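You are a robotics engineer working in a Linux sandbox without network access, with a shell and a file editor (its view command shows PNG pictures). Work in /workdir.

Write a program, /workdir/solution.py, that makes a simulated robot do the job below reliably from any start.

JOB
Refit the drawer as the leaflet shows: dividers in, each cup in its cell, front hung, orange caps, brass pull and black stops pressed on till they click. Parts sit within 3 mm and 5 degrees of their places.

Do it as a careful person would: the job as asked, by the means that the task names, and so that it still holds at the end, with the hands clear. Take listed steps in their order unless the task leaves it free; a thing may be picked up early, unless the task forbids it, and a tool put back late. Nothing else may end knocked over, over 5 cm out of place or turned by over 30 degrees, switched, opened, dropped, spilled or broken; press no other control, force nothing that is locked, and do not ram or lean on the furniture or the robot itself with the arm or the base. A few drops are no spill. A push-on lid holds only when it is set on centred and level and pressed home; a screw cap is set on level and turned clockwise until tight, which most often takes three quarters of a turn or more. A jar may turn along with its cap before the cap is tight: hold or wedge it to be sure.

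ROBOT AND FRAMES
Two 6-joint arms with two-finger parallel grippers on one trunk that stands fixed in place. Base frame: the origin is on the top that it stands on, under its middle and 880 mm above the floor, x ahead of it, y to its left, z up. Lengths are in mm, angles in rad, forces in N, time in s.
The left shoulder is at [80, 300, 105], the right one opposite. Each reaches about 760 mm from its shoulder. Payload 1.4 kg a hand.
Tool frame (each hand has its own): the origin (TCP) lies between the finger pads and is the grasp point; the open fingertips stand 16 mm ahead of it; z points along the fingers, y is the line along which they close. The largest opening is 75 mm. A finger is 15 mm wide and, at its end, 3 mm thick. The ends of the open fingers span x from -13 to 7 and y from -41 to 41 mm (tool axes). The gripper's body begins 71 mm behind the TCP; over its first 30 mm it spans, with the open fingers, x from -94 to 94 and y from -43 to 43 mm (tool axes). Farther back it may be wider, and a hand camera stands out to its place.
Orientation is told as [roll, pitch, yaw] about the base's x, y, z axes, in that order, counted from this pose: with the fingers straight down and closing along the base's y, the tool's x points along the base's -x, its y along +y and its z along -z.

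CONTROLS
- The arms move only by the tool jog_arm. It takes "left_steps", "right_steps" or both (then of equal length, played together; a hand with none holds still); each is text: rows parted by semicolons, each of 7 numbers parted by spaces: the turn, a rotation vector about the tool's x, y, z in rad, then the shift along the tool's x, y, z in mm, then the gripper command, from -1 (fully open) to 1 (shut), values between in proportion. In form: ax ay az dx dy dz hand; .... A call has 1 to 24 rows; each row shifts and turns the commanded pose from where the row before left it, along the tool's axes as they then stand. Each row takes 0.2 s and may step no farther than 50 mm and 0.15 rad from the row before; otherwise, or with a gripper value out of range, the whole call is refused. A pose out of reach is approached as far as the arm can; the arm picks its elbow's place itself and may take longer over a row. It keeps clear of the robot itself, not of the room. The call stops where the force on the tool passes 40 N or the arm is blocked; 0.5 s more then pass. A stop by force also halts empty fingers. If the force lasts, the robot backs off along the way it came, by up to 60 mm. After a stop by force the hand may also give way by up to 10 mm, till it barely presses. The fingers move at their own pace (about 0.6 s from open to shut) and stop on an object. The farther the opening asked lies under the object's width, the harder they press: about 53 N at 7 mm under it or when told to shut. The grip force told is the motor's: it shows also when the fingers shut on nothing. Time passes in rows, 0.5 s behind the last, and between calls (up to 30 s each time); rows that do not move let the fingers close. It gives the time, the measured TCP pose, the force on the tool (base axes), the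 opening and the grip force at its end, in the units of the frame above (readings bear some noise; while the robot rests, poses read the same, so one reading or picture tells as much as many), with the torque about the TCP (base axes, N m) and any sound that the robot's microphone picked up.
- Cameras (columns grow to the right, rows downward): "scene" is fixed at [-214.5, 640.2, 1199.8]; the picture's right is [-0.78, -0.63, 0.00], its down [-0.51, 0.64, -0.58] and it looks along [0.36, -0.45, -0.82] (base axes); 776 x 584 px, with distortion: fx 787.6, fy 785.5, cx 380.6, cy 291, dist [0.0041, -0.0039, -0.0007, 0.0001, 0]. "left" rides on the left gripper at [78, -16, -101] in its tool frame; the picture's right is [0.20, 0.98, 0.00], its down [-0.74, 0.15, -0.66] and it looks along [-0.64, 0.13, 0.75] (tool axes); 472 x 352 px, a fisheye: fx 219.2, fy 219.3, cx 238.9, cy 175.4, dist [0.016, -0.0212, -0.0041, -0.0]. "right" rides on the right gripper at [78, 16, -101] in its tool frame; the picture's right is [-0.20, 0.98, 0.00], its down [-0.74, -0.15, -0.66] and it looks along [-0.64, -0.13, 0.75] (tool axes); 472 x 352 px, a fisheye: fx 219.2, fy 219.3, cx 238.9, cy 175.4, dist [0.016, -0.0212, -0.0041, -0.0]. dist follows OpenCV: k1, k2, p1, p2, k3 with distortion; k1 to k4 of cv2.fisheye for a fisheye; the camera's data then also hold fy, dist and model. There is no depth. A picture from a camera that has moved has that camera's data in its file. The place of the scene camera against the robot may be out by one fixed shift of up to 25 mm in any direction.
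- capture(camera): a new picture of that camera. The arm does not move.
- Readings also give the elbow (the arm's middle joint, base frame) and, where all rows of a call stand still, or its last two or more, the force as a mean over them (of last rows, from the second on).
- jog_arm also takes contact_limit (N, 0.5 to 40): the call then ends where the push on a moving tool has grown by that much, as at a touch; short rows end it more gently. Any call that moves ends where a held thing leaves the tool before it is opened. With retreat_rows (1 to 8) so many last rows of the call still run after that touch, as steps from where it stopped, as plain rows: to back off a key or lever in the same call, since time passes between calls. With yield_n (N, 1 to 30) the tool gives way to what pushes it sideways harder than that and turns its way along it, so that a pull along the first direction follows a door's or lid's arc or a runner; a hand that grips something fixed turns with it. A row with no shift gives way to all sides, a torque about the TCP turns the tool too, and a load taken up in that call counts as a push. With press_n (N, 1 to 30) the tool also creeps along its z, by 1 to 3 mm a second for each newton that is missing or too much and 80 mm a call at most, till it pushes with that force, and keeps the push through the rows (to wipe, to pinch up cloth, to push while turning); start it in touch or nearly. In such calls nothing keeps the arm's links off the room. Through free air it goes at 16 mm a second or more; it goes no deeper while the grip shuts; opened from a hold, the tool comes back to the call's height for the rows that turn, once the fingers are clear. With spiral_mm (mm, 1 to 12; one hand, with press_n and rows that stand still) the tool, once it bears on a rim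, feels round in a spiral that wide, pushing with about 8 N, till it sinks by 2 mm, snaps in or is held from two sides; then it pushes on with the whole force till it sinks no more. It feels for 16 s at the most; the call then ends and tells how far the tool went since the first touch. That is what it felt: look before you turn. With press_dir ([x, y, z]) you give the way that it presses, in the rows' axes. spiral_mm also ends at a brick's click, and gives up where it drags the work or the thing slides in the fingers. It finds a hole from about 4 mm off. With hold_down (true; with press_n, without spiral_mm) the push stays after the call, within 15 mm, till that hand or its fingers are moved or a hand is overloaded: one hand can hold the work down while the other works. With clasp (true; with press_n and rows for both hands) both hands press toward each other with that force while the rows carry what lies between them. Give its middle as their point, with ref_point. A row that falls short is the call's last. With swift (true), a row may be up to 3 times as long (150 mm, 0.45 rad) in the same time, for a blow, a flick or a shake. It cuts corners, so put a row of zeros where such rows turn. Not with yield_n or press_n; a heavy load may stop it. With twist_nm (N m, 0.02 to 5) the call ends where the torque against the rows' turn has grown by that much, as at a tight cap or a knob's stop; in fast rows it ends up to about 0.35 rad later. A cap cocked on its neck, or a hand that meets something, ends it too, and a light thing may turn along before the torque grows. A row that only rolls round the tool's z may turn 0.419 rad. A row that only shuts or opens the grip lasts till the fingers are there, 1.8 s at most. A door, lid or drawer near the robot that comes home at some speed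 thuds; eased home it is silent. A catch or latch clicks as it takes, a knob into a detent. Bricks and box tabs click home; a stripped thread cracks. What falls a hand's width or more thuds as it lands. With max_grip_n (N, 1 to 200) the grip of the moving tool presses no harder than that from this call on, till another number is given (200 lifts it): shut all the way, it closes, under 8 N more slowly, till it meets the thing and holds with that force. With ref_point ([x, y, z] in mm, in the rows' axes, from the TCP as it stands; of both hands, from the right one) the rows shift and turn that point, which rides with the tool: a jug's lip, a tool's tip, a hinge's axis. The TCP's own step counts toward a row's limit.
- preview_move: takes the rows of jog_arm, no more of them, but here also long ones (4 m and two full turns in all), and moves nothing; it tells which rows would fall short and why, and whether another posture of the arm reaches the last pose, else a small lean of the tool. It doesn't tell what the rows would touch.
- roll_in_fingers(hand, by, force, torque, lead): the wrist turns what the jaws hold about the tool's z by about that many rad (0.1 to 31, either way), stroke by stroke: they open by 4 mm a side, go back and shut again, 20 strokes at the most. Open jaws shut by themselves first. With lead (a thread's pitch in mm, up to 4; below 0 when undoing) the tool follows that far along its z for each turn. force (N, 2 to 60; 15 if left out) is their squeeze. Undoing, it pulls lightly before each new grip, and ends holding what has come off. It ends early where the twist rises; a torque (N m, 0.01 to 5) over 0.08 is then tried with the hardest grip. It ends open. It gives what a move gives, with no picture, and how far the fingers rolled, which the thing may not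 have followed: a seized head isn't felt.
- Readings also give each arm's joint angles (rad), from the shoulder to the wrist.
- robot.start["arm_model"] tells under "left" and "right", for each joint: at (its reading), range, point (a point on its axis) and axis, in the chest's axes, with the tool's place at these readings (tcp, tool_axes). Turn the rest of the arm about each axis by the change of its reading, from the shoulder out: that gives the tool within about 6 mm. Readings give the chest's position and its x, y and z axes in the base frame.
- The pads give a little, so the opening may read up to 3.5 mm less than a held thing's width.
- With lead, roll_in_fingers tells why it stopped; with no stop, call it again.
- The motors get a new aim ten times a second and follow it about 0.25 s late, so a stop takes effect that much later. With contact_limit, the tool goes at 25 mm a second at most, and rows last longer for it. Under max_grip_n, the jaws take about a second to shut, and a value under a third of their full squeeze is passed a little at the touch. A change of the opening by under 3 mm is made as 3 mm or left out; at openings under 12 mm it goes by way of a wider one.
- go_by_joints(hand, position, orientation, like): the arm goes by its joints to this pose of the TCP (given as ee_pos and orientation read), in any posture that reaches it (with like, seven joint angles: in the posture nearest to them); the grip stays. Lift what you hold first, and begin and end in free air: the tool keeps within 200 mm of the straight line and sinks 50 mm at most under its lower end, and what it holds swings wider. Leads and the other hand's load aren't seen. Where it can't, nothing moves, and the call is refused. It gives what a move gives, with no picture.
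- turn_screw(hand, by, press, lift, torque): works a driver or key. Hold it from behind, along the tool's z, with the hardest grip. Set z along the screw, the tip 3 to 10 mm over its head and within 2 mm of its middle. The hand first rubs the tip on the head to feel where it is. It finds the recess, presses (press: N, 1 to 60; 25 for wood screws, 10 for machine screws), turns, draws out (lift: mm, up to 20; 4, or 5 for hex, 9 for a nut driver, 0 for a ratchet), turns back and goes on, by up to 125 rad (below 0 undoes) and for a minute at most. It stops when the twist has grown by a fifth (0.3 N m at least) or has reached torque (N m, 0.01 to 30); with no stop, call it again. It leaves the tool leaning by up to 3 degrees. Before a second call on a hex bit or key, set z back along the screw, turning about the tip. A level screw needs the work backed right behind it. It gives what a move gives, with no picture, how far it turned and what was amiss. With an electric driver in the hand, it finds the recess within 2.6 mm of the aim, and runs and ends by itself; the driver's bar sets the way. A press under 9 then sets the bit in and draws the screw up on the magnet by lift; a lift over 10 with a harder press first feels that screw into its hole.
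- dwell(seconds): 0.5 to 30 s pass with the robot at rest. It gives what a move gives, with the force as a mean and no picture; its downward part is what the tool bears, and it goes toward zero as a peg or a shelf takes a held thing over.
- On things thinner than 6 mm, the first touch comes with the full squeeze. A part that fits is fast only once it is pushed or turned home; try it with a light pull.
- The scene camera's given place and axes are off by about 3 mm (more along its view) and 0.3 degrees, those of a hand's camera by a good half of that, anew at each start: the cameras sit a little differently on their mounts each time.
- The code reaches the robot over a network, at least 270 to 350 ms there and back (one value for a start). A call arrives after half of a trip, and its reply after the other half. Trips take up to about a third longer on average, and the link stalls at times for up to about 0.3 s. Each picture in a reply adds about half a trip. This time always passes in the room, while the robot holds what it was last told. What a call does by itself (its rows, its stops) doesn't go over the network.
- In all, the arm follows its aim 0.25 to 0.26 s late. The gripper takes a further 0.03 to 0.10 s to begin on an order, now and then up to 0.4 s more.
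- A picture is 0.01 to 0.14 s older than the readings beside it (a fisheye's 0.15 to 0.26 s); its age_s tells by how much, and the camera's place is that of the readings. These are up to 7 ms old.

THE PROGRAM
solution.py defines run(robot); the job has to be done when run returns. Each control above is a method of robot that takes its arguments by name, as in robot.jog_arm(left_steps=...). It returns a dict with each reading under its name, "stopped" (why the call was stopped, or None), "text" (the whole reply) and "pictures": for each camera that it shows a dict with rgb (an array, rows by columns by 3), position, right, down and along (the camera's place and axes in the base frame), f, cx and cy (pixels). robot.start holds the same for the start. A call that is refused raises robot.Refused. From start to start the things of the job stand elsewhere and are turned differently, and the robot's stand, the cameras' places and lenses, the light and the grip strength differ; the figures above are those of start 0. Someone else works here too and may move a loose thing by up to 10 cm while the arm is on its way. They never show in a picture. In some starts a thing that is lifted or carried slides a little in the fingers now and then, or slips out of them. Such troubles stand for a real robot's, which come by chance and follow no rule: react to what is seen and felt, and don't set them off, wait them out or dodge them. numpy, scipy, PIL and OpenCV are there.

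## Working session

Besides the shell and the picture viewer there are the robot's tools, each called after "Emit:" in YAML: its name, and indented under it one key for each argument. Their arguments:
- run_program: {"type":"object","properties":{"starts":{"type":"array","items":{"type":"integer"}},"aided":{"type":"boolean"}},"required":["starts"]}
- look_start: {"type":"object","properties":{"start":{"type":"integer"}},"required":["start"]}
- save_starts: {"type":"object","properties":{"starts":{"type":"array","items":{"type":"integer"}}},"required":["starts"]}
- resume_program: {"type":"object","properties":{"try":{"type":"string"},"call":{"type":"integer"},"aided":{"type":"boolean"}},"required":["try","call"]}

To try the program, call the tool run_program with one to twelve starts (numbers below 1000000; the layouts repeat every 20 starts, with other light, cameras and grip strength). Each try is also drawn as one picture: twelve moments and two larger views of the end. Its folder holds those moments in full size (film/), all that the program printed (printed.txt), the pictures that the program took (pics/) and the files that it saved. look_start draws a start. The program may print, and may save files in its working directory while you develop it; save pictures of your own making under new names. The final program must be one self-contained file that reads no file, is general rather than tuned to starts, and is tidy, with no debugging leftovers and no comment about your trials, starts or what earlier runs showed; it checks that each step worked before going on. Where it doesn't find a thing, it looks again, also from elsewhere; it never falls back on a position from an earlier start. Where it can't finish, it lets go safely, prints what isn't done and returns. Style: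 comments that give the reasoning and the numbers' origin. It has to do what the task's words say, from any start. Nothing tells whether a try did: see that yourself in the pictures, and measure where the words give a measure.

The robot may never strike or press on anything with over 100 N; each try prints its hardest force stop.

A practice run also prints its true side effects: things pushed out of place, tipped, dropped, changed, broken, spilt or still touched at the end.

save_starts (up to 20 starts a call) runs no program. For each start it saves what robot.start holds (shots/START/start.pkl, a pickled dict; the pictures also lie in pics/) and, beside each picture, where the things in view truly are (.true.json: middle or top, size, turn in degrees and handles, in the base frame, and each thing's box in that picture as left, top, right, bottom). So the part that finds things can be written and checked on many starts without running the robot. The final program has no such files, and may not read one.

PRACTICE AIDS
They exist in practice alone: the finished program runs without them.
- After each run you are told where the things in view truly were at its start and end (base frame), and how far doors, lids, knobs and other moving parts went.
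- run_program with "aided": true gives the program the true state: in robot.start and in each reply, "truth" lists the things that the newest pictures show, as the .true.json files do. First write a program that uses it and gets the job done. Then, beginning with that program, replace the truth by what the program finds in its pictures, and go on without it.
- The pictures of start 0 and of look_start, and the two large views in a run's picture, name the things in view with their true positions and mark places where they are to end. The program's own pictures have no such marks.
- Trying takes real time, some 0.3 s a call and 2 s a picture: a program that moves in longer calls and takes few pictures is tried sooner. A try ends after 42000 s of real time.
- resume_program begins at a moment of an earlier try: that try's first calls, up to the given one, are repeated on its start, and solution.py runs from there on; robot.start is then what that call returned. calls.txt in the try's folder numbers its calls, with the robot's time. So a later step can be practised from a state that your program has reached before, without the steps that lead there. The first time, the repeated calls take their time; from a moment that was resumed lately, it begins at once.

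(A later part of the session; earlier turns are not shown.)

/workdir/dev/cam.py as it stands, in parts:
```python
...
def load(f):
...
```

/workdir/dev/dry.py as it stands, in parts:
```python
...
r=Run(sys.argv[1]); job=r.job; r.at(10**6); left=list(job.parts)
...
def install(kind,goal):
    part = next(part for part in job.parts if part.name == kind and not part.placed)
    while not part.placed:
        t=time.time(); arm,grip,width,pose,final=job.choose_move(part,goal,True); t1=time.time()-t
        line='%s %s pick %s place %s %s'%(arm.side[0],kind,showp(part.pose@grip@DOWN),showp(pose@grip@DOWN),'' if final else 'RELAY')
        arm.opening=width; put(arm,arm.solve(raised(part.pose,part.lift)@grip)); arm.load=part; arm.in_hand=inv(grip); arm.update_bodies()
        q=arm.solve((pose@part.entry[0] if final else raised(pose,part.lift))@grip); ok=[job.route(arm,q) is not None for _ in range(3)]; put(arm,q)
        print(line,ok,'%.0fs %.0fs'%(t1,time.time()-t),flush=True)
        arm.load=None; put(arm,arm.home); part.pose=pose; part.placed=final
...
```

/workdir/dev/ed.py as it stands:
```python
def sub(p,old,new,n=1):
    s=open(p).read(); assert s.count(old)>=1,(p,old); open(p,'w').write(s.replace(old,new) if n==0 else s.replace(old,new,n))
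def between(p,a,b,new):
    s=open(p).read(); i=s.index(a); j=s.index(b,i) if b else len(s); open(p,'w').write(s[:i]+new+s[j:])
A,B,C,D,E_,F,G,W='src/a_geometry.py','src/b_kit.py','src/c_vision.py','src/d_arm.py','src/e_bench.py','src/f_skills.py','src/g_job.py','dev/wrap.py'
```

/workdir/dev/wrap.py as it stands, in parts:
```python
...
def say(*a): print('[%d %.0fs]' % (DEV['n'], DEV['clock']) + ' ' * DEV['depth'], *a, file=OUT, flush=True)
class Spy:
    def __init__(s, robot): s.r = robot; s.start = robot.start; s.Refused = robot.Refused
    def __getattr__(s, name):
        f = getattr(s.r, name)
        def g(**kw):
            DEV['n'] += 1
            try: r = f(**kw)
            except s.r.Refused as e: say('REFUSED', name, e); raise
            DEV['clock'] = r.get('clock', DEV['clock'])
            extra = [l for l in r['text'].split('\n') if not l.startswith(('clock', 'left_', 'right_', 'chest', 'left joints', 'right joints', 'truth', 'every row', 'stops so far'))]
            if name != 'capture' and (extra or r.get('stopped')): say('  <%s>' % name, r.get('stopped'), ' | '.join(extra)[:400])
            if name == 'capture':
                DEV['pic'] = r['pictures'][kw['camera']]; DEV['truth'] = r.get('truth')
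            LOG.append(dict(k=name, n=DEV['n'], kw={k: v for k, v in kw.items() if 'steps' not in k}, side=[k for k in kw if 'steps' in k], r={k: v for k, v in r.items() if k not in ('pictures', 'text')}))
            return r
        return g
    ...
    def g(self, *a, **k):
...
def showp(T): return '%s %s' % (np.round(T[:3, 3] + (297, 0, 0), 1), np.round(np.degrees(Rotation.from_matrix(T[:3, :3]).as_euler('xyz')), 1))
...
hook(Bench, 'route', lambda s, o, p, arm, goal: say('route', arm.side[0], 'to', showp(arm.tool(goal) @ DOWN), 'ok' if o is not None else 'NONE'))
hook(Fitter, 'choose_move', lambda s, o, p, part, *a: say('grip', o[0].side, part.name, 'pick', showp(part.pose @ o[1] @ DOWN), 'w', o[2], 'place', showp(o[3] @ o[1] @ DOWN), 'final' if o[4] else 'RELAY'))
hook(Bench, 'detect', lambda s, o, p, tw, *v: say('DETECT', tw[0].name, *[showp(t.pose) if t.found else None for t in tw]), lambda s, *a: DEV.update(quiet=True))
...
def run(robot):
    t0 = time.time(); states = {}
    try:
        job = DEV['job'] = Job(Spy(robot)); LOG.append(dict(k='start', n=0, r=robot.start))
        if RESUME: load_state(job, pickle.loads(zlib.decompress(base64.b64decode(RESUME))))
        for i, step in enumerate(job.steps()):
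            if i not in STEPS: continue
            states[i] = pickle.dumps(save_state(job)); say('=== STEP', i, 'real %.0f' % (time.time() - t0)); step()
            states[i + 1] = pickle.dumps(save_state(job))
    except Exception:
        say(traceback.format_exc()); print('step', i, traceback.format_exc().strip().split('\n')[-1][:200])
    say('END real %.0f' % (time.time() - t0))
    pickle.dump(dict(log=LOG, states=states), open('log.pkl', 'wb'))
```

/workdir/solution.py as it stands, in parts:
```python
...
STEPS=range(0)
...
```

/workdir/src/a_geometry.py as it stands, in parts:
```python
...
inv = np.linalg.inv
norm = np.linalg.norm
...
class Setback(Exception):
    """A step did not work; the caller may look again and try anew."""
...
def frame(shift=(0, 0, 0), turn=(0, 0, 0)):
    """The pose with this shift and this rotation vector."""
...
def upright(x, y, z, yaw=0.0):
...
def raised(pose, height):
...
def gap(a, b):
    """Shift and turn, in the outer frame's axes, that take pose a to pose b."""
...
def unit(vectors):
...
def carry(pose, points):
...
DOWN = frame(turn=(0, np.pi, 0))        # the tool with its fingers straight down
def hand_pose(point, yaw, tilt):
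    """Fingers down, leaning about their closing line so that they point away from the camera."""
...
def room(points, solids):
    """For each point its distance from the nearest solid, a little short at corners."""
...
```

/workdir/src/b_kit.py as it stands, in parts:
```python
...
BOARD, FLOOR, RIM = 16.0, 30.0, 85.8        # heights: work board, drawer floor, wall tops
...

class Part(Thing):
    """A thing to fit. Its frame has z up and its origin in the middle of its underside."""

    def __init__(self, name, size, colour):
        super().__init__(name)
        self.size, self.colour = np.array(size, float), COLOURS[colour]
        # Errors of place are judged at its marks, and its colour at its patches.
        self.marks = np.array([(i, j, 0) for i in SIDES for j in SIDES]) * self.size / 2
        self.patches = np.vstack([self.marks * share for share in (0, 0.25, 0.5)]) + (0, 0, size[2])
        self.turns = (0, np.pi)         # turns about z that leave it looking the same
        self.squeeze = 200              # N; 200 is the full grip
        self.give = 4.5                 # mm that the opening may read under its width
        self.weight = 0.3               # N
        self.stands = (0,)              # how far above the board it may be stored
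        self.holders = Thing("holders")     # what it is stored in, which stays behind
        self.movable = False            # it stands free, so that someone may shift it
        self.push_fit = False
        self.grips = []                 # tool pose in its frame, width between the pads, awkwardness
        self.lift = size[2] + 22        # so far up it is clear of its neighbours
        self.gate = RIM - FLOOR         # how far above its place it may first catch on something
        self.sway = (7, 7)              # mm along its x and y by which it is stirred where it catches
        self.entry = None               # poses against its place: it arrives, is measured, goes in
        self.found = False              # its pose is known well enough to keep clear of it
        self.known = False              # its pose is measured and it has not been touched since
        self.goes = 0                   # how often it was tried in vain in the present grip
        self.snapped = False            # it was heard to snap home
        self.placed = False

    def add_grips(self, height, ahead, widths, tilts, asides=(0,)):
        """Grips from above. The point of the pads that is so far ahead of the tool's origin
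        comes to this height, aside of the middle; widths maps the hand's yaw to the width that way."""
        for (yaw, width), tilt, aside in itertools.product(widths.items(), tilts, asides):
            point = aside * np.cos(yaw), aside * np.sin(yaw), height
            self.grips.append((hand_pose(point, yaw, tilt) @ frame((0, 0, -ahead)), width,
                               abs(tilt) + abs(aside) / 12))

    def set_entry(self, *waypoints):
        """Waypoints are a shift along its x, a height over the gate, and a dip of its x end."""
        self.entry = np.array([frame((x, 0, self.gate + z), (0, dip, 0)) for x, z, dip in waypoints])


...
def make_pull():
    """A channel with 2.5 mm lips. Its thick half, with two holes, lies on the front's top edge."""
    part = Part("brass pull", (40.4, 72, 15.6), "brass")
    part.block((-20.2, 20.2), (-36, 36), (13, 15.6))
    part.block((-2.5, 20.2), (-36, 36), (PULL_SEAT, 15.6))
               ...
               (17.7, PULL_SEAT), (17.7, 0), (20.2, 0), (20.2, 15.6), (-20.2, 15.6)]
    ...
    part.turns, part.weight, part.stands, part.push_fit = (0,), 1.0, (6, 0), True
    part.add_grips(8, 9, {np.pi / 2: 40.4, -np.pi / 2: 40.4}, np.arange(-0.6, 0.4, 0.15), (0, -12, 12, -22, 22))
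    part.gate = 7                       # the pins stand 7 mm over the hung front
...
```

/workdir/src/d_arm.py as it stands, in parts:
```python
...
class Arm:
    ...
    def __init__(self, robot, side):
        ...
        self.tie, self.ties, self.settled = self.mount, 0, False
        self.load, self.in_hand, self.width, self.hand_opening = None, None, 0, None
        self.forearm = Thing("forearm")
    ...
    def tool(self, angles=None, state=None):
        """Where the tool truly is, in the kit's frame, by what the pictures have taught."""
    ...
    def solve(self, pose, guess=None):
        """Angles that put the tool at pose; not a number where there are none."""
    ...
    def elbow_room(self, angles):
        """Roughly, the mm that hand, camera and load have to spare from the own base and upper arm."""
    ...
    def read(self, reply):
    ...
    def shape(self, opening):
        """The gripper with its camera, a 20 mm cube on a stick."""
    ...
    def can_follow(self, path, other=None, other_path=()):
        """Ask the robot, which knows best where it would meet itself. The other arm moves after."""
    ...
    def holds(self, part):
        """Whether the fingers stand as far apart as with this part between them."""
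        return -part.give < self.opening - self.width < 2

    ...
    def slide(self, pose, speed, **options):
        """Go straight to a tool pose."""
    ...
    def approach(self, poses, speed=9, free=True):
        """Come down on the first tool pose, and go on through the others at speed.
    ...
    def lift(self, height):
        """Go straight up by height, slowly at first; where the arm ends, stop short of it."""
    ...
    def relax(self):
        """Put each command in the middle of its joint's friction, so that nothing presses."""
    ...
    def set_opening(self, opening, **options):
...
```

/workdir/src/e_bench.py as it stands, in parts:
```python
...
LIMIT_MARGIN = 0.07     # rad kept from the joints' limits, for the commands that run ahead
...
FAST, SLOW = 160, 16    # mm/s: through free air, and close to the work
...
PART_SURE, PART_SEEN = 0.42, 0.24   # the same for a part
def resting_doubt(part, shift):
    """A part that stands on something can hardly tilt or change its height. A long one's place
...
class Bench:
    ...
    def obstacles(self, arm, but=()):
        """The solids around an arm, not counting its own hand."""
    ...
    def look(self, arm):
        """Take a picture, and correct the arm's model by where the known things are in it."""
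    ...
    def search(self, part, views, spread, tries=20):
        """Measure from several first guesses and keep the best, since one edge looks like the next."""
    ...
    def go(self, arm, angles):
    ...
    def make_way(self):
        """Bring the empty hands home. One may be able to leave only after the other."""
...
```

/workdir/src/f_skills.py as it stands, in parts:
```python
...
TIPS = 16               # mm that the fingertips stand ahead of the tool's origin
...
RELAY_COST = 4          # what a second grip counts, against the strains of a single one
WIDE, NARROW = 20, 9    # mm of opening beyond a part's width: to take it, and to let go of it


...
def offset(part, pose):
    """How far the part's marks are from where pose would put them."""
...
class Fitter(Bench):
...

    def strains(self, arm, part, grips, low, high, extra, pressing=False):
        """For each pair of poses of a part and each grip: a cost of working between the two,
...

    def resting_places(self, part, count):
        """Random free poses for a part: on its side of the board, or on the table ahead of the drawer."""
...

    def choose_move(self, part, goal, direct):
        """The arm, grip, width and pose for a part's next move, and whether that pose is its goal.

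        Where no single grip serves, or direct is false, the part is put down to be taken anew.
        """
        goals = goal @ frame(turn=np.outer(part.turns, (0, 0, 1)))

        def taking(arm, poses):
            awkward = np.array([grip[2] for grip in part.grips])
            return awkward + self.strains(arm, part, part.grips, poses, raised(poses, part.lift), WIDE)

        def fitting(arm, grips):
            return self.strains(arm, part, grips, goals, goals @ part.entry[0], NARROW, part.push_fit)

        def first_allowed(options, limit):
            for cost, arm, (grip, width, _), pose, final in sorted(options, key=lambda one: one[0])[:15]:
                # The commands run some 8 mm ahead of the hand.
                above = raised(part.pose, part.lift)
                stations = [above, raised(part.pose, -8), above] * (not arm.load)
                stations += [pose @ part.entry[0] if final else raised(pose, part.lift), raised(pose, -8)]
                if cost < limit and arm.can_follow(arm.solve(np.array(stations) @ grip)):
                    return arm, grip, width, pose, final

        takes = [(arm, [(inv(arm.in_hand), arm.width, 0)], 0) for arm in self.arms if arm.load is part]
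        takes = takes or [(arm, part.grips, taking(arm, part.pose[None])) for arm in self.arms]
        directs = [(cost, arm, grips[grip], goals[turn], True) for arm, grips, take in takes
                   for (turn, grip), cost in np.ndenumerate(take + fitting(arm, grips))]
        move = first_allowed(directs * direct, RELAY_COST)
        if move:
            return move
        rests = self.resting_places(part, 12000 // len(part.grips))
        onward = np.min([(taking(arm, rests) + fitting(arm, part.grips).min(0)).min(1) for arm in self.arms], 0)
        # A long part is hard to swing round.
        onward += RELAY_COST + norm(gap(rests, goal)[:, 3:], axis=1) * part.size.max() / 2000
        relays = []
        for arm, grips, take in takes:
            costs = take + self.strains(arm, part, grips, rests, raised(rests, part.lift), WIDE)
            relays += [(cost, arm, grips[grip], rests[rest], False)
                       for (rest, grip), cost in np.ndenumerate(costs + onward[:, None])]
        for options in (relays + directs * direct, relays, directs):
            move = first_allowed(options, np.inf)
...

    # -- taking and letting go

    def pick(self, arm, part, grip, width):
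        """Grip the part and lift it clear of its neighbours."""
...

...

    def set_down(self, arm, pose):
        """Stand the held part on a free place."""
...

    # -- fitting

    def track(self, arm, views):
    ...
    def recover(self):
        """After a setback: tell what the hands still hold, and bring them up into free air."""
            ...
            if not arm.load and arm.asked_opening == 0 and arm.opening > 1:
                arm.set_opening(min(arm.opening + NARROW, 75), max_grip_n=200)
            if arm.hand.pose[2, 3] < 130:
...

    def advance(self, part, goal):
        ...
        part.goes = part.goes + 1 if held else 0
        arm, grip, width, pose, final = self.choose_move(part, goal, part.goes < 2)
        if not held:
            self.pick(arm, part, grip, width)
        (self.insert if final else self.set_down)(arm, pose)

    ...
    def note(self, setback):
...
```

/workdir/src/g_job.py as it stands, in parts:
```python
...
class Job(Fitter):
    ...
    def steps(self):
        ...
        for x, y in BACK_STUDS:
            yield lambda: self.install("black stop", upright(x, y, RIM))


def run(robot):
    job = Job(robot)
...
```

```bash
cd /workdir && cat > dev/t.py <<'E'
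exec(open('dev/ed.py').read())
sub(B,'''class Part(Thing):''','''class Grip:
    """A tool pose in a part's frame, and the part's width between the pads.

    The open hand may come down shy of that pose, along its closing line; the fingers then
    slide the part over as they shut.
    """

    def __init__(self, pose, width, cost=0.0, shy=0.0):
        self.pose, self.width, self.cost = pose, width, cost + abs(shy) / 10
        self.taking = pose @ frame((0, shy, 0))
        self.wide = min(width + 2 * max(10, abs(shy) + 6), 75)      # the opening to take it
        self.narrow = min(width + 9, 75)                            # and to let go of it


class Part(Thing):''')
sub(B,"        self.grips = []                 # tool pose in its frame, width between the pads, awkwardness\n","        self.grips = []\n")
between(B,"    def add_grips(","    def set_entry",'''    def add_grips(self, height, ahead, widths, tilts, shies=(0,)):
        """Grips from above. The point of the pads that is so far ahead of the tool's origin
        comes to this height; widths maps the hand's yaw to the part's width that way."""
        self.grips += [Grip(hand_pose((0, 0, height), yaw, tilt) @ frame((0, 0, -ahead)), width, abs(tilt), shy)
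                       for (yaw, width), tilt, shy in itertools.product(widths.items(), tilts, shies)]

''')
sub(B,"np.arange(-0.6, 0.4, 0.15), (0, -12, 12, -22, 22))","(-0.3, -0.15, 0, 0.15, 0.3),\n                   shies=(0, -5, 5, -10, 10))")
sub(D,"-part.give < self.opening - self.width < 2","-part.give < self.opening - self.grip.width < 2")
sub(D,"self.load, self.in_hand, self.width, self.hand_opening = None, None, 0, None","self.load = self.in_hand = self.grip = self.hand_opening = None")
sub(F,"WIDE, NARROW = 20, 9    # mm of opening beyond a part's width: to take it, and to let go of it\n","")
between(F,"    def strains(","    def resting_places",'''    def strains(self, arm, part, hands, low, high, pressing=False):
        """For each pair of poses of a part and each hand on it (pose, opening): a cost of working
        between the two, which grows near a joint's limit and near things, or is endless."""
        poses, openings = (np.array(column) for column in zip(*hands))
        tools = (np.stack([low, high])[:, :, None] @ poses).reshape(2, -1, 4, 4)
        angles, openings = arm.solve(tools), np.tile(openings, len(low))
        margin, other = arm.margin(angles).min(0), self.other(arm)
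        solids = self.obstacles(arm, but=[part, part.holders, other.hand, other.forearm])
        costs = np.full(len(openings), np.inf)
        for opening in set(openings):
            usable = np.flatnonzero((openings == opening) & (margin > LIMIT_MARGIN))
            clear = room(carry(tools[0, usable], arm.shape(opening).skin), solids).min(-1)
            tight = np.maximum(10 - arm.elbow_room(angles[:, usable]).min(0), 0)
            # Far out, the arm is soft and its errors grow, and it is too weak to press things home.
            far = np.maximum(norm(tools[0, usable, :2, 3] - arm.pedestal.pose[:2, 3], axis=1) - 400, 0)
            cost = (0.02 / (margin[usable] - 0.05) + tight / 20 + far / (6 if pressing else 120)
                    + 1.5 / np.maximum(clear, 0.3))
            costs[usable] = np.where(clear > 0.3, cost, np.inf)
        return costs.reshape(len(low), -1)

    def cramp(self, arm, tool):
        """A further cost of a tool pose close to the arm's own base, where the robot has the last word.

        The commands run ahead of the hand, so the pose should be allowed some mm nearer too.
        """
        if arm.elbow_room(arm.solve(tool)) > 10:
            return 0
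        inward = unit(arm.pedestal.pose[:3, 3] - tool[:3, 3])
        for spare, cost in ((9, 0), (5, 1), (1, 5)):
            if arm.can_follow(arm.solve(np.array([raised(tool, 30), frame(spare * inward) @ tool]))):
                return cost
        return np.inf

''')
between(F,"    def choose_move(","    # -- taking and letting go",'''    def choose_move(self, part, goal, direct):
        """The arm, grip and pose for a part's next move, and whether that pose is its goal.

        Where no single grip serves, or direct is false, the part is put down to be taken anew.
        """
        goals = goal @ frame(turn=np.outer(part.turns, (0, 0, 1)))

        def taking(arm, poses):
            hands = [(grip.taking, grip.wide) for grip in part.grips]
            costs = self.strains(arm, part, hands, poses, raised(poses, part.lift))
            return costs + [grip.cost for grip in part.grips]

        def fitting(arm, grips):
            hands = [(grip.pose, grip.narrow) for grip in grips]
            return self.strains(arm, part, hands, goals, goals @ part.entry[0], part.push_fit)

        def first_allowed(moves, limit):
            for cost, arm, grip, pose, final in sorted(moves, key=lambda move: move[0])[:15]:
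                stations = [raised(part.pose, part.lift) @ grip.taking] * (not arm.load)
                stations += [(pose @ part.entry[0] if final else raised(pose, part.lift)) @ grip.pose,
                             raised(pose, -8) @ grip.pose]
                if cost < limit and arm.can_follow(arm.solve(np.array(stations))):
                    return arm, grip, pose, final

        takes = [(arm, [Grip(inv(arm.in_hand), arm.grip.width)], 0) for arm in self.arms if arm.load is part]
        for arm in self.arms * (not takes):
            costs = taking(arm, part.pose[None])[0]
            costs += [cost < np.inf and self.cramp(arm, part.pose @ grip.taking)
                      for cost, grip in zip(costs, part.grips)]
            takes.append((arm, part.grips, costs))
        directs = [(cost, arm, grips[grip], goals[turn], True) for arm, grips, take in takes
                   for (turn, grip), cost in np.ndenumerate(take + fitting(arm, grips))]
        move = first_allowed(directs * direct, RELAY_COST)
        if move:
            return move
        rests = self.resting_places(part, 12000 // len(part.grips))
        onward = np.min([(taking(arm, rests) + fitting(arm, part.grips).min(0)).min(1) for arm in self.arms], 0)
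        # A long part is hard to swing round.
        onward += RELAY_COST + norm(gap(rests, goal)[:, 3:], axis=1) * part.size.max() / 2000
        relays = []
        for arm, grips, take in takes:
            hands = [(grip.pose, grip.wide) for grip in grips]
            costs = take + self.strains(arm, part, hands, rests, raised(rests, part.lift)) + onward[:, None]
            relays += [(cost, arm, grips[grip], rests[rest], False) for (rest, grip), cost in np.ndenumerate(costs)]
        for moves in (relays + directs * direct, relays, directs):
            move = first_allowed(moves, np.inf)
            if move:
                return move
        raise Setback("no grip on the %s can be reached" % part.name)

''')
between(F,"    def pick(","    def set_down",'''    def pick(self, arm, part, grip):
        """Grip the part and lift it clear of its neighbours."""
        grip.cost += 1      # should this fail, another grip gets its turn
        above = part.size[2] - grip.pose[2, 3] + TIPS + 6   # from here the tips clear its top by 6 mm
        arm.set_opening(grip.wide, max_grip_n=200)
        self.go(arm, arm.solve(raised(part.pose @ grip.taking, above + 14)))
        part.known = False
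        for _ in range(3):
            expected = part.pose
            arm.approach([raised(expected @ grip.taking, above)])
            part.found = self.search(part, [self.look(arm)], resting_doubt(part, 4)) > PART_SEEN
            if not part.found:
                raise Setback("the %s is not where it was" % part.name)
            if np.abs(offset(part, expected)).max() < 6:
                break
        tool, arm.grip = part.pose @ grip.taking, grip
        arm.approach([raised(tool, above), tool], speed=24)
        arm.relax()
        arm.set_opening(0, max_grip_n=part.squeeze)
        if not arm.holds(part):
            part.found = False
            raise Setback("the fingers missed the %s" % part.name)
        # The pads have centred and squared it; only an offset in their plane is left.
        away = gap(np.eye(4), inv(tool) @ arm.tool()) * (1, 0, 1, 0, 1, 0)
        arm.load, arm.in_hand = part, inv(grip.pose @ frame(away[:3], away[3:]))
        grip.cost -= 1
        arm.lift(part.lift)

    def release(self, arm):
        """Let go without pressing, and lift the fingertips clear of the part."""
        part, arm.load = arm.load, None
        arm.relax()
        arm.set_opening(arm.grip.narrow, max_grip_n=200)
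        arm.lift(part.lift)

''')
sub(F,"arm.set_opening(min(arm.opening + NARROW, 75), max_grip_n=200)","arm.set_opening(min(arm.opening + 9, 75), max_grip_n=200)")
sub(F,"arm, grip, width, pose, final = self.choose_move","arm, grip, pose, final = self.choose_move")
sub(F,"self.pick(arm, part, grip, width)","self.pick(arm, part, grip)")
sub(W,"showp(part.pose @ o[1] @ DOWN), 'w', o[2], 'place', showp(o[3] @ o[1] @ DOWN), 'final' if o[4] else 'RELAY')","showp(part.pose @ o[1].taking @ DOWN), 'w', o[1].width, 'place', showp(o[2] @ o[1].pose @ DOWN), 'final' if o[3] else 'RELAY')")
sub('dev/dry.py',"arm,grip,width,pose,final=job.choose_move(part,goal,True);","arm,g,pose,final=job.choose_move(part,goal,True); grip,width=g.pose,g.width;")
# dev: log true moves of loose things in aided runs
sub(W,"            if name == 'capture':\n","            if name == 'capture':\n                watch_truth(r.get('truth'))\n")
sub(W,"class Spy:","""def watch_truth(T):
    if not T: return
    DEV['last_truth'] = [(t['name'], tuple(t['centre']), t.get('yaw')) for t in T if isinstance(t, dict) and 'centre' in t]
class Spy:""")
E
python3 dev/t.py && export OMP_NUM_THREADS=1 && (python3 dev/dry.py 020_start49 10 > /tmp/dry.txt 2>&1 & python3 dev/det.py 020_start48 020_start51 2>&1 | cut -c1-200; wait; cat /tmp/dry.txt | cut -c1-190); python3 - <<'E'
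import json,glob
d=json.load(open(glob.glob('/workdir/shots/0/pics/*scene.true.json')[0])); print(str(d)[:900])
E
```

```text
    black stop [array([-57.21,  92.69,  -1.42,   6.33]), array([-0.61,  0.32, -1.63, 14.69])]
020_start48 49s  | fro 3.0 0.42 | lon 1.4 0.50 | sho 1.0 0.54 | red 1.5 0.46 | blu 1.2 0.41 | yel 1.7 0.39 | whi 2.6 0.42 | bra 1.1 0.41 | ora 1.5 0.38 | bla 108.9 0.51
020_start51 50s  | fro 1.6 0.61 | lon 1.2 0.33 | sho 0.9 0.44 | red 0.3 0.63 | blu 0.3 0.62 | yel 0.6 0.65 | whi 0.5 0.55 | bra 0.6 0.66 | ora 1.1 0.50 | bla 1.3 0.71
r front pick [ 340.  -410.5   94. ] [ 0. -0.  0.] place [ 332.5 -378.9   94. ] [  0.   -0.  -97.8] RELAY [True, True, True] 21s 21s
r front pick [ 332.5 -378.9   94. ] [ 0.  -0.  82.2] place [176.   0. 107.] [ 0. -0. 90.]  [True, True, True] 0s 6s
r orange cap pick [ 239.  -222.    36.5] [ 0. -0.  5.] place [ 210.  -126.   109.1] [ 0.  0. 30.]  [True, True, True] 1s 1s
r orange cap pick [ 249.2 -260.4   36.4] [ 0.  -8.6 60. ] place [  70.9 -110.3   20.4] [-0.  -8.6 12.5] RELAY [True, True, True] 21s 23s
l orange cap pick [  73.  -108.4   20.4] [   0.    -8.6 -107.5] place [208.6 126.8 109. ] [  0.   -8.6 -30. ]  [True, True, True] 0s 2s
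r brass pull pick [ 183.  -293.3   38.9] [ 0.  -8.6 90. ] place [169.2  -1.3 120.9] [ 0.  -8.6 90. ]  [True, True, True] 0s 0s
r black stop pick [ 248.6 -305.2   36.4] [  0.   -8.6 -30. ] place [ 404.2 -121.4  106.2] [ 0.  -8.6 60. ]  [True, True, True] 1s 1s
r black stop pick [ 193.  -213.    36.5] [ -0.   0. -30.] place [90.8 84.4 20.5] [  0.   -0.  117.2] RELAY [True, True, True] 22s 24s
l black stop pick [94.1 89.6 18.6] [   0.   -34.4 -122.8] place [405.  126.2 104.4] [  0.  -34.4 -90. ]  [True, True, True] 0s 2s
{'time_s': 0.0, 'things': [{'name': 'long divider', 'centre': [330.0, 408.0, 34.0], 'size': [306.0, 6.0, 36.0], 'yaw': 0.0, 'tilt': 0, 'foot_top_z': [16.0, 52.0], 'box': [138, 382, 281, 508]}, {'name': 'long divider', 'centre': [330.0, 371.0, 34.0], 'size': [306.0, 6.0, 36.0], 'yaw': 0.0, 'tilt': 0, 'foot_top_z': [16.0, 52.0], 'box': [155, 367, 297, 489]}, {'name': 'short divider', 'centre': [285.0, 334.0, 34.0], 'size': [206.0, 6.0, 36.0], 'yaw': 0.0, 'tilt': 0, 'foot_top_z': [16.0, 52.0], 'box': [212, 384, 311, 470]}, {'name': 'short divider', 'centre': [285.0, 297.0, 34.0], 'size': [206.0, 6.0, 36.0], 'yaw': 0.0, 'tilt': 0, 'foot_top_z': [16.0, 52.0], 'box': [228, 369, 327, 453]}, {'name': 'short divider', 'centre': [285.0, 260.0, 34.0], 'size': [206.0, 6.0, 36.0], 'yaw': 0.0, 'tilt': 0, 'foot_top_z': [16.0, 52.0], 'box': [245, 353, 322, 422]}, {'name': 'short divider', 'centre': [285
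```

```bash
cd /workdir && cat > dev/t.py <<'E'
exec(open('dev/ed.py').read())
sub(W,"                watch_truth(r.get('truth'))\n","")
between(W,"def watch_truth","class Spy:","")
between(G,"def run(robot):",None,'''    def finish(self):
        """Put down what a hand still holds, bring the hands clear and tell what is left to do."""
        for _ in range(3):
            try:
                self.recover()
                for arm in self.arms:
                    if arm.load:
                        self.put_away(arm)
                self.make_way()
                break
            except Setback as setback:
                self.note(setback)
        left = [part.name for part in self.parts if not part.placed]
        print("Not fitted: %s." % ", ".join(left) if left else "The drawer is refitted.")


def run(robot):
    job = Job(robot)
    try:
        for step in job.steps():
            step()
    except Setback as setback:
        print("Giving up, since %s." % setback)
    job.finish()
''')
sub(G,'''stop", upright(x, y, RIM))


''','''stop", upright(x, y, RIM))

''')
sub(F,'''    # -- fitting
''','''    def put_away(self, arm):
        """Get rid of the held part: on a free place if one can be reached, else on what is below."""
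        part, hand = arm.load, [(inv(arm.in_hand), arm.grip.narrow)]
        rests = self.resting_places(part, 500)
        costs = self.strains(arm, part, hand, rests, raised(rests, part.lift))[:, 0]
        if np.isfinite(costs).any():
            return self.set_down(arm, rests[costs.argmin()])
        under = self.obstacles(arm, but=[part])
        drop = next(h for h in range(0, 500, 2) if room(carry(raised(part.pose, -h), part.skin), under).min() < 1)
        arm.slide(raised(arm.tool(), -drop - 2), SLOW, free=False)
        self.release(arm)
        part.found = False

    # -- fitting
''')
sub(F,'''        arm, grip, pose, final = self.choose_move(part, goal, part.goes < 2)
''','''        if part.goes > 2:
            return self.put_away(self.left if self.left.load else self.right)
        arm, grip, pose, final = self.choose_move(part, goal, part.goes < 2)
''')
sub(W,"""    except Exception:
        say(traceback""","""        if i in STEPS: job.finish()
    except Exception:
        say(traceback""")
E
python3 dev/t.py && python3 mk.py dev 'range(17)' && tail -45 src/g_job.py | head -20
```

```text
            self.detect([part], views, [*BOARD + np.array(part.stands), 0, FLOOR])
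            if part.found:
                return
        raise Setback("the %s cannot be found" % part.name)

    def steps(self):
        yield self.survey
        for x in LONG_GROOVES:
            yield lambda: self.install("long divider", upright(x, 0, FLOOR, np.pi / 2))
        for y in SHORT_GROOVES:
            yield lambda: self.install("short divider", upright(0, y, FLOOR))
        # From the back, so that the hands reach over no cup.
        for colour, (x, y) in sorted(self.plan.items(), key=lambda entry: -entry[1][0]):
            yield lambda: self.install(colour + " cup", upright(x, y, FLOOR))
        yield lambda: self.install("front", FRONT_PLACE)
        for x, y in FRONT_STUDS:
            yield lambda: self.install("orange cap", upright(x, y, CAP_SEAT))
        yield lambda: self.install("brass pull", self.front.pose @ frame((-PULL_HOLES, 0, 85 - PULL_SEAT)))
        for x, y in BACK_STUDS:
            yield lambda: self.install("black stop", upright(x, y, RIM))
```

Emit:
run_program:
  starts: [54,55,56,57,58,59,60,61]
  aided: true

```text
start 54: the program ran to its end; ended at 2050 s after 1104 calls; force stops 0; side effects: none; picture: runs/023_start54/film.png
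truly, at the start (base frame, mm): long divider middle [330.0, 408.0, 34.0], turned 0.0 degrees; long divider middle [330.0, 371.0, 34.0], turned 0.0 degrees; short divider middle [285.0, 334.0, 34.0], turned 0.0 degrees; short divider middle [285.0, 297.0, 34.0], turned 0.0 degrees; short divider middle [285.0, 260.0, 34.0], turned 0.0 degrees; short divider middle [285.0, 223.0, 34.0], turned 0.0 degrees; sage drawer front panel middle [340.0, -393.0, 62.0], turned 0.0 degrees; red insert cup middle [315.0, -309.0, 42.0], turned -90.0 degrees; blue insert cup middle [315.0, -227.0, 42.0], turned -90.0 degrees; yellow insert cup middle [407.0, -244.0, 42.0], turned -90.0 degrees; white insert cup middle [407.0, -326.0, 42.0], turned -90.0 degrees; brass edge pull middle [183.0, -292.0, 30.0], turned -90.0 degrees; locking cap middle [250.0, -213.0, 24.0], turned -90.0 degrees; rubber stop middle [250.0, -306.0, 23.0], turned -90.0 degrees; locking cap middle [250.0, -259.0, 24.0], turned -90.0 degrees; rubber stop middle [193.0, -213.0, 23.0], turned -90.0 degrees
truly, at the end (base frame, mm): long divider middle [330.0, 1.0, 48.0], turned -90.0 degrees; long divider middle [263.0, 1.0, 48.0], turned -90.0 degrees; short divider middle [296.0, -90.0, 48.0], turned 0.0 degrees; short divider middle [296.0, 30.0, 48.0], turned 0.0 degrees; short divider middle [296.0, 91.0, 48.0], turned 0.0 degrees; short divider middle [297.0, -30.0, 48.0], turned 0.0 degrees; sage drawer front panel middle [193.0, 0.0, 74.0], turned -90.0 degrees; red insert cup middle [297.0, 59.0, 56.0], turned -90.0 degrees; blue insert cup middle [363.0, -1.0, 56.0], turned -90.0 degrees; yellow insert cup middle [296.0, -60.0, 56.0], turned -90.0 degrees; white insert cup middle [229.0, -1.0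, 56.0], turned -90.0 degrees; brass edge pull middle [168.0, 0.0, 112.0], turned -90.0 degrees; locking cap middle [210.0, 127.0, 97.0], turned -98.0 degrees; rubber stop middle [416.0, -124.0, 69.0], turned -94.0 degrees; locking cap middle [209.0, -125.0, 97.0], turned -74.0 degrees; rubber stop middle [193.0, -213.0, 23.0], turned -90.0 degrees
Trying again, since the right arm finds no place to look from.
Trying again, since the orange cap is not where it was.
Trying again, since the orange cap is not where it was.
Trying again, since the orange cap is not where it was.
Trying again, since the orange cap is not where it was.
Trying again, since the orange cap is not where it was.
Trying again, since the orange cap is not where it was.
Trying again, since the orange cap is not where it was.
Trying again, since the orange cap is not where it was.
Trying again, since the right arm cannot reach.
Trying again, since no grip on the black stop can be reached.
Trying again, since no grip on the black stop can be reached.
Trying again, since the black stop is not where it was.
Trying again, since no grip on the black stop can be reached.
Trying again, since no grip on the black stop can be reached.
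Trying again, since no grip on the black stop can be reached.
Trying again, since no grip on the black stop can be reached.
Trying again, since no grip on the black stop can be reached.
Trying again, since no grip on the black stop can be reached.
Trying again, since no grip on the black stop can be reached.
step 15 <run_path>.Setback: the black stop is not in its place

start 55: the program ran to its end; ended at 1149 s after 601 calls; force stops 0; side effects: none; picture: runs/023_start55/film.png
truly, at the start (base frame, mm): long divider middle [330.0, 408.0, 34.0], turned 0.0 degrees; long divider middle [330.0, 371.0, 34.0], turned 0.0 degrees; short divider middle [285.0, 334.0, 34.0], turned 0.0 degrees; short divider middle [285.0, 297.0, 34.0], turned 0.0 degrees; short divider middle [285.0, 260.0, 34.0], turned 0.0 degrees; short divider middle [285.0, 223.0, 34.0], turned 0.0 degrees; sage drawer front panel middle [340.0, -393.0, 62.0], turned 0.0 degrees; red insert cup middle [315.0, -309.0, 42.0], turned -90.0 degrees; blue insert cup middle [328.0, -224.0, 42.0], turned 12.0 degrees; yellow insert cup middle [407.0, -244.0, 42.0], turned -90.0 degrees; white insert cup middle [407.0, -326.0, 42.0], turned -90.0 degrees; brass edge pull middle [183.0, -292.0, 30.0], turned -90.0 degrees; locking cap middle [250.0, -213.0, 24.0], turned -90.0 degrees; rubber stop middle [250.0, -306.0, 23.0], turned -90.0 degrees; locking cap middle [250.0, -259.0, 24.0], turned -90.0 degrees; rubber stop middle [193.0, -213.0, 23.0], turned -90.0 degrees
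truly, at the end (base frame, mm): long divider middle [332.0, 0.0, 48.0], turned -90.0 degrees; long divider middle [264.0, 0.0, 48.0], turned -90.0 degrees; short divider middle [297.0, -90.0, 48.0], turned 0.0 degrees; short divider middle [297.0, -30.0, 48.0], turned 0.0 degrees; short divider middle [298.0, 30.0, 48.0], turned 0.0 degrees; short divider middle [298.0, 90.0, 48.0], turned 0.0 degrees; sage drawer front panel middle [193.0, 1.0, 74.0], turned -90.0 degrees; red insert cup middle [298.0, 59.0, 56.0], turned -91.0 degrees; blue insert cup middle [365.0, -1.0, 56.0], turned -92.0 degrees; yellow insert cup middle [297.0, -61.0, 56.0], turned -90.0 degrees; brass edge pull middle [183.0, -292.0, 30.0], turned -90.0 degrees; rubber stop middle [250.0, -306.0, 23.0], turned -90.0 degrees; locking cap middle [210.0, -126.0, 97.0], turned -90.0 degrees; rubber stop middle [193.0, -213.0, 23.0], turned -90.0 degrees; maple drawer carcass middle [297.0, 0.0, 62.0], turned -90.0 degrees; drawer work board middle [385.0, 0.0, 31.0], turned -90.0 degrees
Trying again, since the orange cap is not where it was.
step 13 <run_path>.Setback: the left arm stopped: no reach

start 56: the program ran to its end; ended at 1255 s after 673 calls; force stops 0; side effects: none; picture: runs/023_start56/film.png
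truly, at the start (base frame, mm): long divider middle [330.0, 408.0, 34.0], turned 0.0 degrees; long divider middle [330.0, 371.0, 34.0], turned 0.0 degrees; short divider middle [285.0, 334.0, 34.0], turned 0.0 degrees; short divider middle [285.0, 297.0, 34.0], turned 0.0 degrees; short divider middle [285.0, 260.0, 34.0], turned 0.0 degrees; short divider middle [285.0, 223.0, 34.0], turned 0.0 degrees; sage drawer front panel middle [340.0, -393.0, 62.0], turned 0.0 degrees; red insert cup middle [315.0, -309.0, 42.0], turned -90.0 degrees; blue insert cup middle [315.0, -227.0, 42.0], turned -90.0 degrees; yellow insert cup middle [407.0, -244.0, 42.0], turned -90.0 degrees; white insert cup middle [407.0, -326.0, 42.0], turned -90.0 degrees; brass edge pull middle [183.0, -292.0, 30.0], turned -90.0 degrees; locking cap middle [250.0, -213.0, 24.0], turned -90.0 degrees; rubber stop middle [250.0, -306.0, 23.0], turned -90.0 degrees; locking cap middle [250.0, -259.0, 24.0], turned -90.0 degrees; rubber stop middle [193.0, -213.0, 23.0], turned -90.0 degrees
truly, at the end (base frame, mm): long divider middle [331.0, 1.0, 48.0], turned -90.0 degrees; long divider middle [263.0, 0.0, 48.0], turned -90.0 degrees; short divider middle [297.0, -90.0, 48.0], turned 0.0 degrees; short divider middle [297.0, -30.0, 48.0], turned 0.0 degrees; short divider middle [297.0, 91.0, 48.0], turned 0.0 degrees; short divider middle [297.0, 30.0, 48.0], turned 0.0 degrees; sage drawer front panel middle [194.0, 1.0, 74.0], turned -90.0 degrees; red insert cup middle [296.0, 59.0, 56.0], turned -90.0 degrees; blue insert cup middle [364.0, -1.0, 56.0], turned -90.0 degrees; white insert cup middle [229.0, -1.0, 56.0], turned -90.0 degrees; brass edge pull middle [183.0, -292.0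, 30.0], turned -90.0 degrees; rubber stop middle [250.0, -306.0, 23.0], turned -90.0 degrees; locking cap middle [211.0, -126.0, 97.0], turned -165.0 degrees; rubber stop middle [193.0, -213.0, 23.0], turned -90.0 degrees; maple drawer carcass middle [297.0, 1.0, 62.0], turned -90.0 degrees; drawer work board middle [385.0, 0.0, 31.0], turned -90.0 degrees
Trying again, since the orange cap is not where it was.
Trying again, since the orange cap is not where it was.
Trying again, since the orange cap is not where it was.
Trying again, since the orange cap is not where it was.
step 13 <run_path>.Setback: the left arm stopped: no reach

start 57: the program did not end by itself; ended at 1206 s after 656 calls; force stops 0; side effects: none; picture: runs/023_start57/film.png
truly, at the start (base frame, mm): long divider middle [330.0, 408.0, 34.0], turned 0.0 degrees; long divider middle [330.0, 371.0, 34.0], turned 0.0 degrees; short divider middle [285.0, 334.0, 34.0], turned 0.0 degrees; short divider middle [285.0, 297.0, 34.0], turned 0.0 degrees; short divider middle [285.0, 260.0, 34.0], turned 0.0 degrees; short divider middle [285.0, 223.0, 34.0], turned 0.0 degrees; sage drawer front panel middle [340.0, -393.0, 62.0], turned 0.0 degrees; red insert cup middle [315.0, -309.0, 42.0], turned -90.0 degrees; blue insert cup middle [315.0, -227.0, 42.0], turned -90.0 degrees; yellow insert cup middle [407.0, -244.0, 42.0], turned -90.0 degrees; white insert cup middle [407.0, -326.0, 42.0], turned -90.0 degrees; brass edge pull middle [183.0, -292.0, 30.0], turned -90.0 degrees; locking cap middle [250.0, -213.0, 24.0], turned -90.0 degrees; rubber stop middle [250.0, -306.0, 23.0], turned -90.0 degrees; locking cap middle [250.0, -259.0, 24.0], turned -90.0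 degrees; rubber stop middle [193.0, -213.0, 23.0], turned -90.0 degrees
truly, at the end (base frame, mm): long divider middle [331.0, 0.0, 48.0], turned -90.0 degrees; long divider middle [263.0, 0.0, 48.0], turned -90.0 degrees; short divider middle [297.0, -90.0, 48.0], turned 0.0 degrees; short divider middle [297.0, -30.0, 48.0], turned 0.0 degrees; short divider middle [296.0, 90.0, 48.0], turned 0.0 degrees; short divider middle [296.0, 30.0, 48.0], turned 0.0 degrees; sage drawer front panel middle [193.0, -1.0, 74.0], turned -90.0 degrees; red insert cup middle [295.0, 59.0, 56.0], turned -90.0 degrees; blue insert cup middle [363.0, -1.0, 56.0], turned -90.0 degrees; yellow insert cup middle [297.0, -61.0, 56.0], turned -90.0 degrees; white insert cup middle [229.0, -2.0, 56.0], turned -90.0 degrees; brass edge pull middle [183.0, -292.0, 30.0], turned -90.0 degrees; locking cap middle [250.0, -213.0, 24.0], turned -90.0 degrees; rubber stop middle [250.0, -306.0, 23.0], turned -90.0 degrees; locking cap middle [210.0, -126.0, 97.0], turned -69.0 degrees; rubber stop middle [193.0, -213.0, 23.0], turned -90.0 degrees
Trying again, since the orange cap is not where it was.
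Trying again, since the orange cap is not where it was.

start 58: the program ran to its end; ended at 2003 s after 1085 calls; force stops 0; side effects: none; picture: runs/023_start58/film.png
truly, at the start (base frame, mm): long divider middle [330.0, 408.0, 34.0], turned 0.0 degrees; long divider middle [330.0, 371.0, 34.0], turned 0.0 degrees; short divider middle [285.0, 334.0, 34.0], turned 0.0 degrees; short divider middle [285.0, 297.0, 34.0], turned 0.0 degrees; short divider middle [285.0, 260.0, 34.0], turned 0.0 degrees; short divider middle [285.0, 223.0, 34.0], turned 0.0 degrees; sage drawer front panel middle [340.0, -393.0, 62.0], turned 0.0 degrees; red insert cup middle [315.0, -309.0, 42.0], turned -90.0 degrees; blue insert cup middle [315.0, -227.0, 42.0], turned -90.0 degrees; yellow insert cup middle [407.0, -244.0, 42.0], turned -90.0 degrees; white insert cup middle [407.0, -326.0, 42.0], turned -90.0 degrees; brass edge pull middle [183.0, -292.0, 30.0], turned -90.0 degrees; locking cap middle [250.0, -213.0, 24.0], turned -90.0 degrees; rubber stop middle [255.0, -324.0, 23.0], turned 93.0 degrees; locking cap middle [250.0, -259.0, 24.0], turned -90.0 degrees; rubber stop middle [193.0, -213.0, 23.0], turned -90.0 degrees
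truly, at the end (base frame, mm): long divider middle [331.0, 0.0, 48.0], turned -90.0 degrees; long divider middle [263.0, 0.0, 48.0], turned -90.0 degrees; short divider middle [297.0, -91.0, 48.0], turned 0.0 degrees; short divider middle [297.0, 29.0, 48.0], turned 0.0 degrees; short divider middle [297.0, 90.0, 48.0], turned 0.0 degrees; short divider middle [297.0, -31.0, 48.0], turned 0.0 degrees; sage drawer front panel middle [194.0, -1.0, 74.0], turned -90.0 degrees; red insert cup middle [296.0, 61.0, 56.0], turned -90.0 degrees; blue insert cup middle [364.0, -2.0, 56.0], turned -90.0 degrees; yellow insert cup middle [296.0, -62.0, 56.0], turned -90.0 degrees; white insert cup middle [230.0, -2.0, 56.0], turned -90.0 degrees; brass edge pull middle [169.0, -1.0, 112.0], turned -90.0 degrees; locking cap middle [210.0, 126.0, 97.0], turned 13.0 degrees; rubber stop middle [255.0, -324.0, 23.0], turned 93.0 degrees; locking cap middle [210.0, -126.0, 97.0], turned -77.0 degrees; rubber stop middle [417.0, -114.0, 70.0], turned -85.0 degrees
Trying again, since the black stop is not where it was.
Trying again, since the right arm stopped: stopped in row 4 (right hand): the arm was blocked; the commanded pose is now the measured one.
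Trying again, since the right arm stopped: stopped in row 4 (right hand): the arm was blocked; the commanded pose is now the measured one.
Trying again, since the black stop does not go in.
Trying again, since no grip on the black stop can be reached.
Trying again, since no grip on the black stop can be reached.
Trying again, since no grip on the black stop can be reached.
Trying again, since no grip on the black stop can be reached.
Trying again, since no grip on the black stop can be reached.
Trying again, since no grip on the black stop can be reached.
step 15 <run_path>.Setback: the black stop is not in its place

start 59: the program ran to its end; ended at 1188 s after 605 calls; force stops 0; side effects: none; picture: runs/023_start59/film.png
truly, at the start (base frame, mm): long divider middle [330.0, 408.0, 34.0], turned 0.0 degrees; long divider middle [330.0, 371.0, 34.0], turned 0.0 degrees; short divider middle [285.0, 334.0, 34.0], turned 0.0 degrees; short divider middle [285.0, 297.0, 34.0], turned 0.0 degrees; short divider middle [285.0, 260.0, 34.0], turned 0.0 degrees; short divider middle [285.0, 223.0, 34.0], turned 0.0 degrees; sage drawer front panel middle [340.0, -393.0, 62.0], turned 0.0 degrees; red insert cup middle [315.0, -309.0, 42.0], turned -90.0 degrees; blue insert cup middle [316.0, -213.0, 42.0], turned -128.0 degrees; yellow insert cup middle [407.0, -244.0, 42.0], turned -90.0 degrees; white insert cup middle [407.0, -326.0, 42.0], turned -90.0 degrees; brass edge pull middle [183.0, -292.0, 30.0], turned -90.0 degrees; locking cap middle [250.0, -213.0, 24.0], turned -90.0 degrees; rubber stop middle [233.0, -321.0, 23.0], turned -107.0 degrees; locking cap middle [250.0, -259.0, 24.0], turned -90.0 degrees; rubber stop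 middle [193.0, -213.0, 23.0], turned -90.0 degrees
truly, at the end (base frame, mm): long divider middle [331.0, 0.0, 48.0], turned -90.0 degrees; long divider middle [263.0, 0.0, 48.0], turned -90.0 degrees; short divider middle [297.0, 30.0, 48.0], turned 0.0 degrees; short divider middle [297.0, -30.0, 48.0], turned 0.0 degrees; short divider middle [297.0, 90.0, 48.0], turned 0.0 degrees; short divider middle [297.0, -90.0, 48.0], turned 0.0 degrees; sage drawer front panel middle [193.0, 0.0, 74.0], turned -90.0 degrees; red insert cup middle [297.0, 59.0, 56.0], turned -89.0 degrees; blue insert cup middle [365.0, -1.0, 56.0], turned -90.0 degrees; yellow insert cup middle [296.0, -61.0, 56.0], turned -90.0 degrees; white insert cup middle [230.0, -1.0, 56.0], turned -91.0 degrees; brass edge pull middle [183.0, -292.0, 30.0], turned -90.0 degrees; locking cap middle [250.0, -213.0, 24.0], turned -90.0 degrees; rubber stop middle [233.0, -321.0, 23.0], turned -107.0 degrees; locking cap middle [210.0, -126.0, 97.0], turned -48.0 degrees; rubber stop middle [193.0, -213.0, 23.0], turned -90.0 degrees
Trying again, since no grip on the orange cap can be reached.
Trying again, since no grip on the orange cap can be reached.
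Trying again, since no grip on the orange cap can be reached.
Trying again, since no grip on the orange cap can be reached.
Trying again, since no grip on the orange cap can be reached.
Trying again, since no grip on the orange cap can be reached.
Trying again, since no grip on the orange cap can be reached.
Trying again, since no grip on the orange cap can be reached.
Trying again, since no grip on the orange cap can be reached.
Trying again, since no grip on the orange cap can be reached.
Trying again, since no grip on the orange cap can be reached.
step 12 <run_path>.Setback: the orange cap is not in its place

start 60: the program ran to its end; ended at 1204 s after 656 calls; force stops 0; side effects: none; picture: runs/023_start60/film.png
truly, at the start (base frame, mm): long divider middle [330.0, 408.0, 34.0], turned 0.0 degrees; long divider middle [330.0, 371.0, 34.0], turned 0.0 degrees; short divider middle [285.0, 334.0, 34.0], turned 0.0 degrees; short divider middle [285.0, 297.0, 34.0], turned 0.0 degrees; short divider middle [285.0, 260.0, 34.0], turned 0.0 degrees; short divider middle [285.0, 223.0, 34.0], turned 0.0 degrees; sage drawer front panel middle [340.0, -393.0, 62.0], turned 0.0 degrees; red insert cup middle [315.0, -309.0, 42.0], turned -90.0 degrees; blue insert cup middle [315.0, -227.0, 42.0], turned -90.0 degrees; yellow insert cup middle [407.0, -244.0, 42.0], turned -90.0 degrees; white insert cup middle [407.0, -326.0, 42.0], turned -90.0 degrees; brass edge pull middle [183.0, -292.0, 30.0], turned -90.0 degrees; locking cap middle [250.0, -213.0, 24.0], turned -90.0 degrees; rubber stop middle [250.0, -306.0, 23.0], turned -90.0 degrees; locking cap middle [250.0, -259.0, 24.0], turned -90.0 degrees; rubber stop middle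 [193.0, -213.0, 23.0], turned -90.0 degrees
truly, at the end (base frame, mm): long divider middle [331.0, 0.0, 48.0], turned -90.0 degrees; long divider middle [263.0, 0.0, 48.0], turned -90.0 degrees; short divider middle [297.0, -30.0, 48.0], turned 0.0 degrees; short divider middle [297.0, 30.0, 48.0], turned 0.0 degrees; short divider middle [297.0, 91.0, 48.0], turned 0.0 degrees; short divider middle [297.0, -90.0, 48.0], turned 0.0 degrees; sage drawer front panel middle [194.0, 0.0, 74.0], turned -90.0 degrees; red insert cup middle [296.0, 60.0, 56.0], turned -90.0 degrees; blue insert cup middle [365.0, -1.0, 56.0], turned -90.0 degrees; yellow insert cup middle [296.0, -61.0, 56.0], turned -90.0 degrees; white insert cup middle [229.0, -1.0, 56.0], turned -90.0 degrees; brass edge pull middle [183.0, -292.0, 30.0], turned -90.0 degrees; rubber stop middle [250.0, -306.0, 23.0], turned -90.0 degrees; locking cap middle [211.0, -126.0, 97.0], turned -119.0 degrees; rubber stop middle [193.0, -213.0, 23.0], turned -90.0 degrees; maple drawer carcass middle [297.0, 1.0, 62.0], turned -90.0 degrees
Trying again, since the orange cap is not where it was.
Trying again, since the orange cap is not where it was.
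Trying again, since the orange cap is not where it was.
step 13 <run_path>.Setback: the left arm stopped: no reach

start 61: the program ran to its end; ended at 1179 s after 614 calls; force stops 0; side effects: none; picture: runs/023_start61/film.png
truly, at the start (base frame, mm): long divider middle [330.0, 408.0, 34.0], turned 0.0 degrees; long divider middle [330.0, 371.0, 34.0], turned 0.0 degrees; short divider middle [285.0, 334.0, 34.0], turned 0.0 degrees; short divider middle [285.0, 297.0, 34.0], turned 0.0 degrees; short divider middle [285.0, 260.0, 34.0], turned 0.0 degrees; short divider middle [285.0, 223.0, 34.0], turned 0.0 degrees; sage drawer front panel middle [340.0, -393.0, 62.0], turned 0.0 degrees; red insert cup middle [315.0, -309.0, 42.0], turned -90.0 degrees; blue insert cup middle [315.0, -227.0, 42.0], turned -90.0 degrees; yellow insert cup middle [407.0, -244.0, 42.0], turned -90.0 degrees; white insert cup middle [407.0, -326.0, 42.0], turned -90.0 degrees; brass edge pull middle [183.0, -292.0, 30.0], turned -90.0 degrees; locking cap middle [250.0, -213.0, 24.0], turned -90.0 degrees; rubber stop middle [250.0, -306.0, 23.0], turned -90.0 degrees; locking cap middle [234.0, -272.0, 24.0], turned -141.0 degrees; drawer work board middle [385.0, 0.0, 31.0], turned -90.0 degrees
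truly, at the end (base frame, mm): long divider middle [331.0, 0.0, 48.0], turned -90.0 degrees; long divider middle [263.0, 0.0, 48.0], turned -90.0 degrees; short divider middle [296.0, -90.0, 48.0], turned 0.0 degrees; short divider middle [297.0, -30.0, 48.0], turned 0.0 degrees; short divider middle [296.0, 30.0, 48.0], turned 0.0 degrees; short divider middle [296.0, 90.0, 48.0], turned 0.0 degrees; sage drawer front panel middle [193.0, 0.0, 74.0], turned -90.0 degrees; red insert cup middle [295.0, 58.0, 56.0], turned -90.0 degrees; white insert cup middle [228.0, -2.0, 56.0], turned -90.0 degrees; brass edge pull middle [183.0, -292.0, 30.0], turned -90.0 degrees; locking cap middle [250.0, -213.0, 24.0], turned -90.0 degrees; rubber stop middle [250.0, -306.0, 23.0], turned -90.0 degrees; locking cap middle [210.0, -126.0, 97.0], turned -91.0 degrees; rubber stop middle [193.0, -213.0, 23.0], turned -90.0 degrees; maple drawer carcass middle [297.0, 0.0, 62.0], turned -90.0 degrees; drawer work board middle [385.0, 0.0, 31.0], turned -90.0 degrees
Trying again, since the red cup is not where it was.
Trying again, since the left arm finds no place to look from.
Trying again, since the orange cap is not where it was.
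step 13 <run_path>.Setback: the left arm stopped: no reach
```

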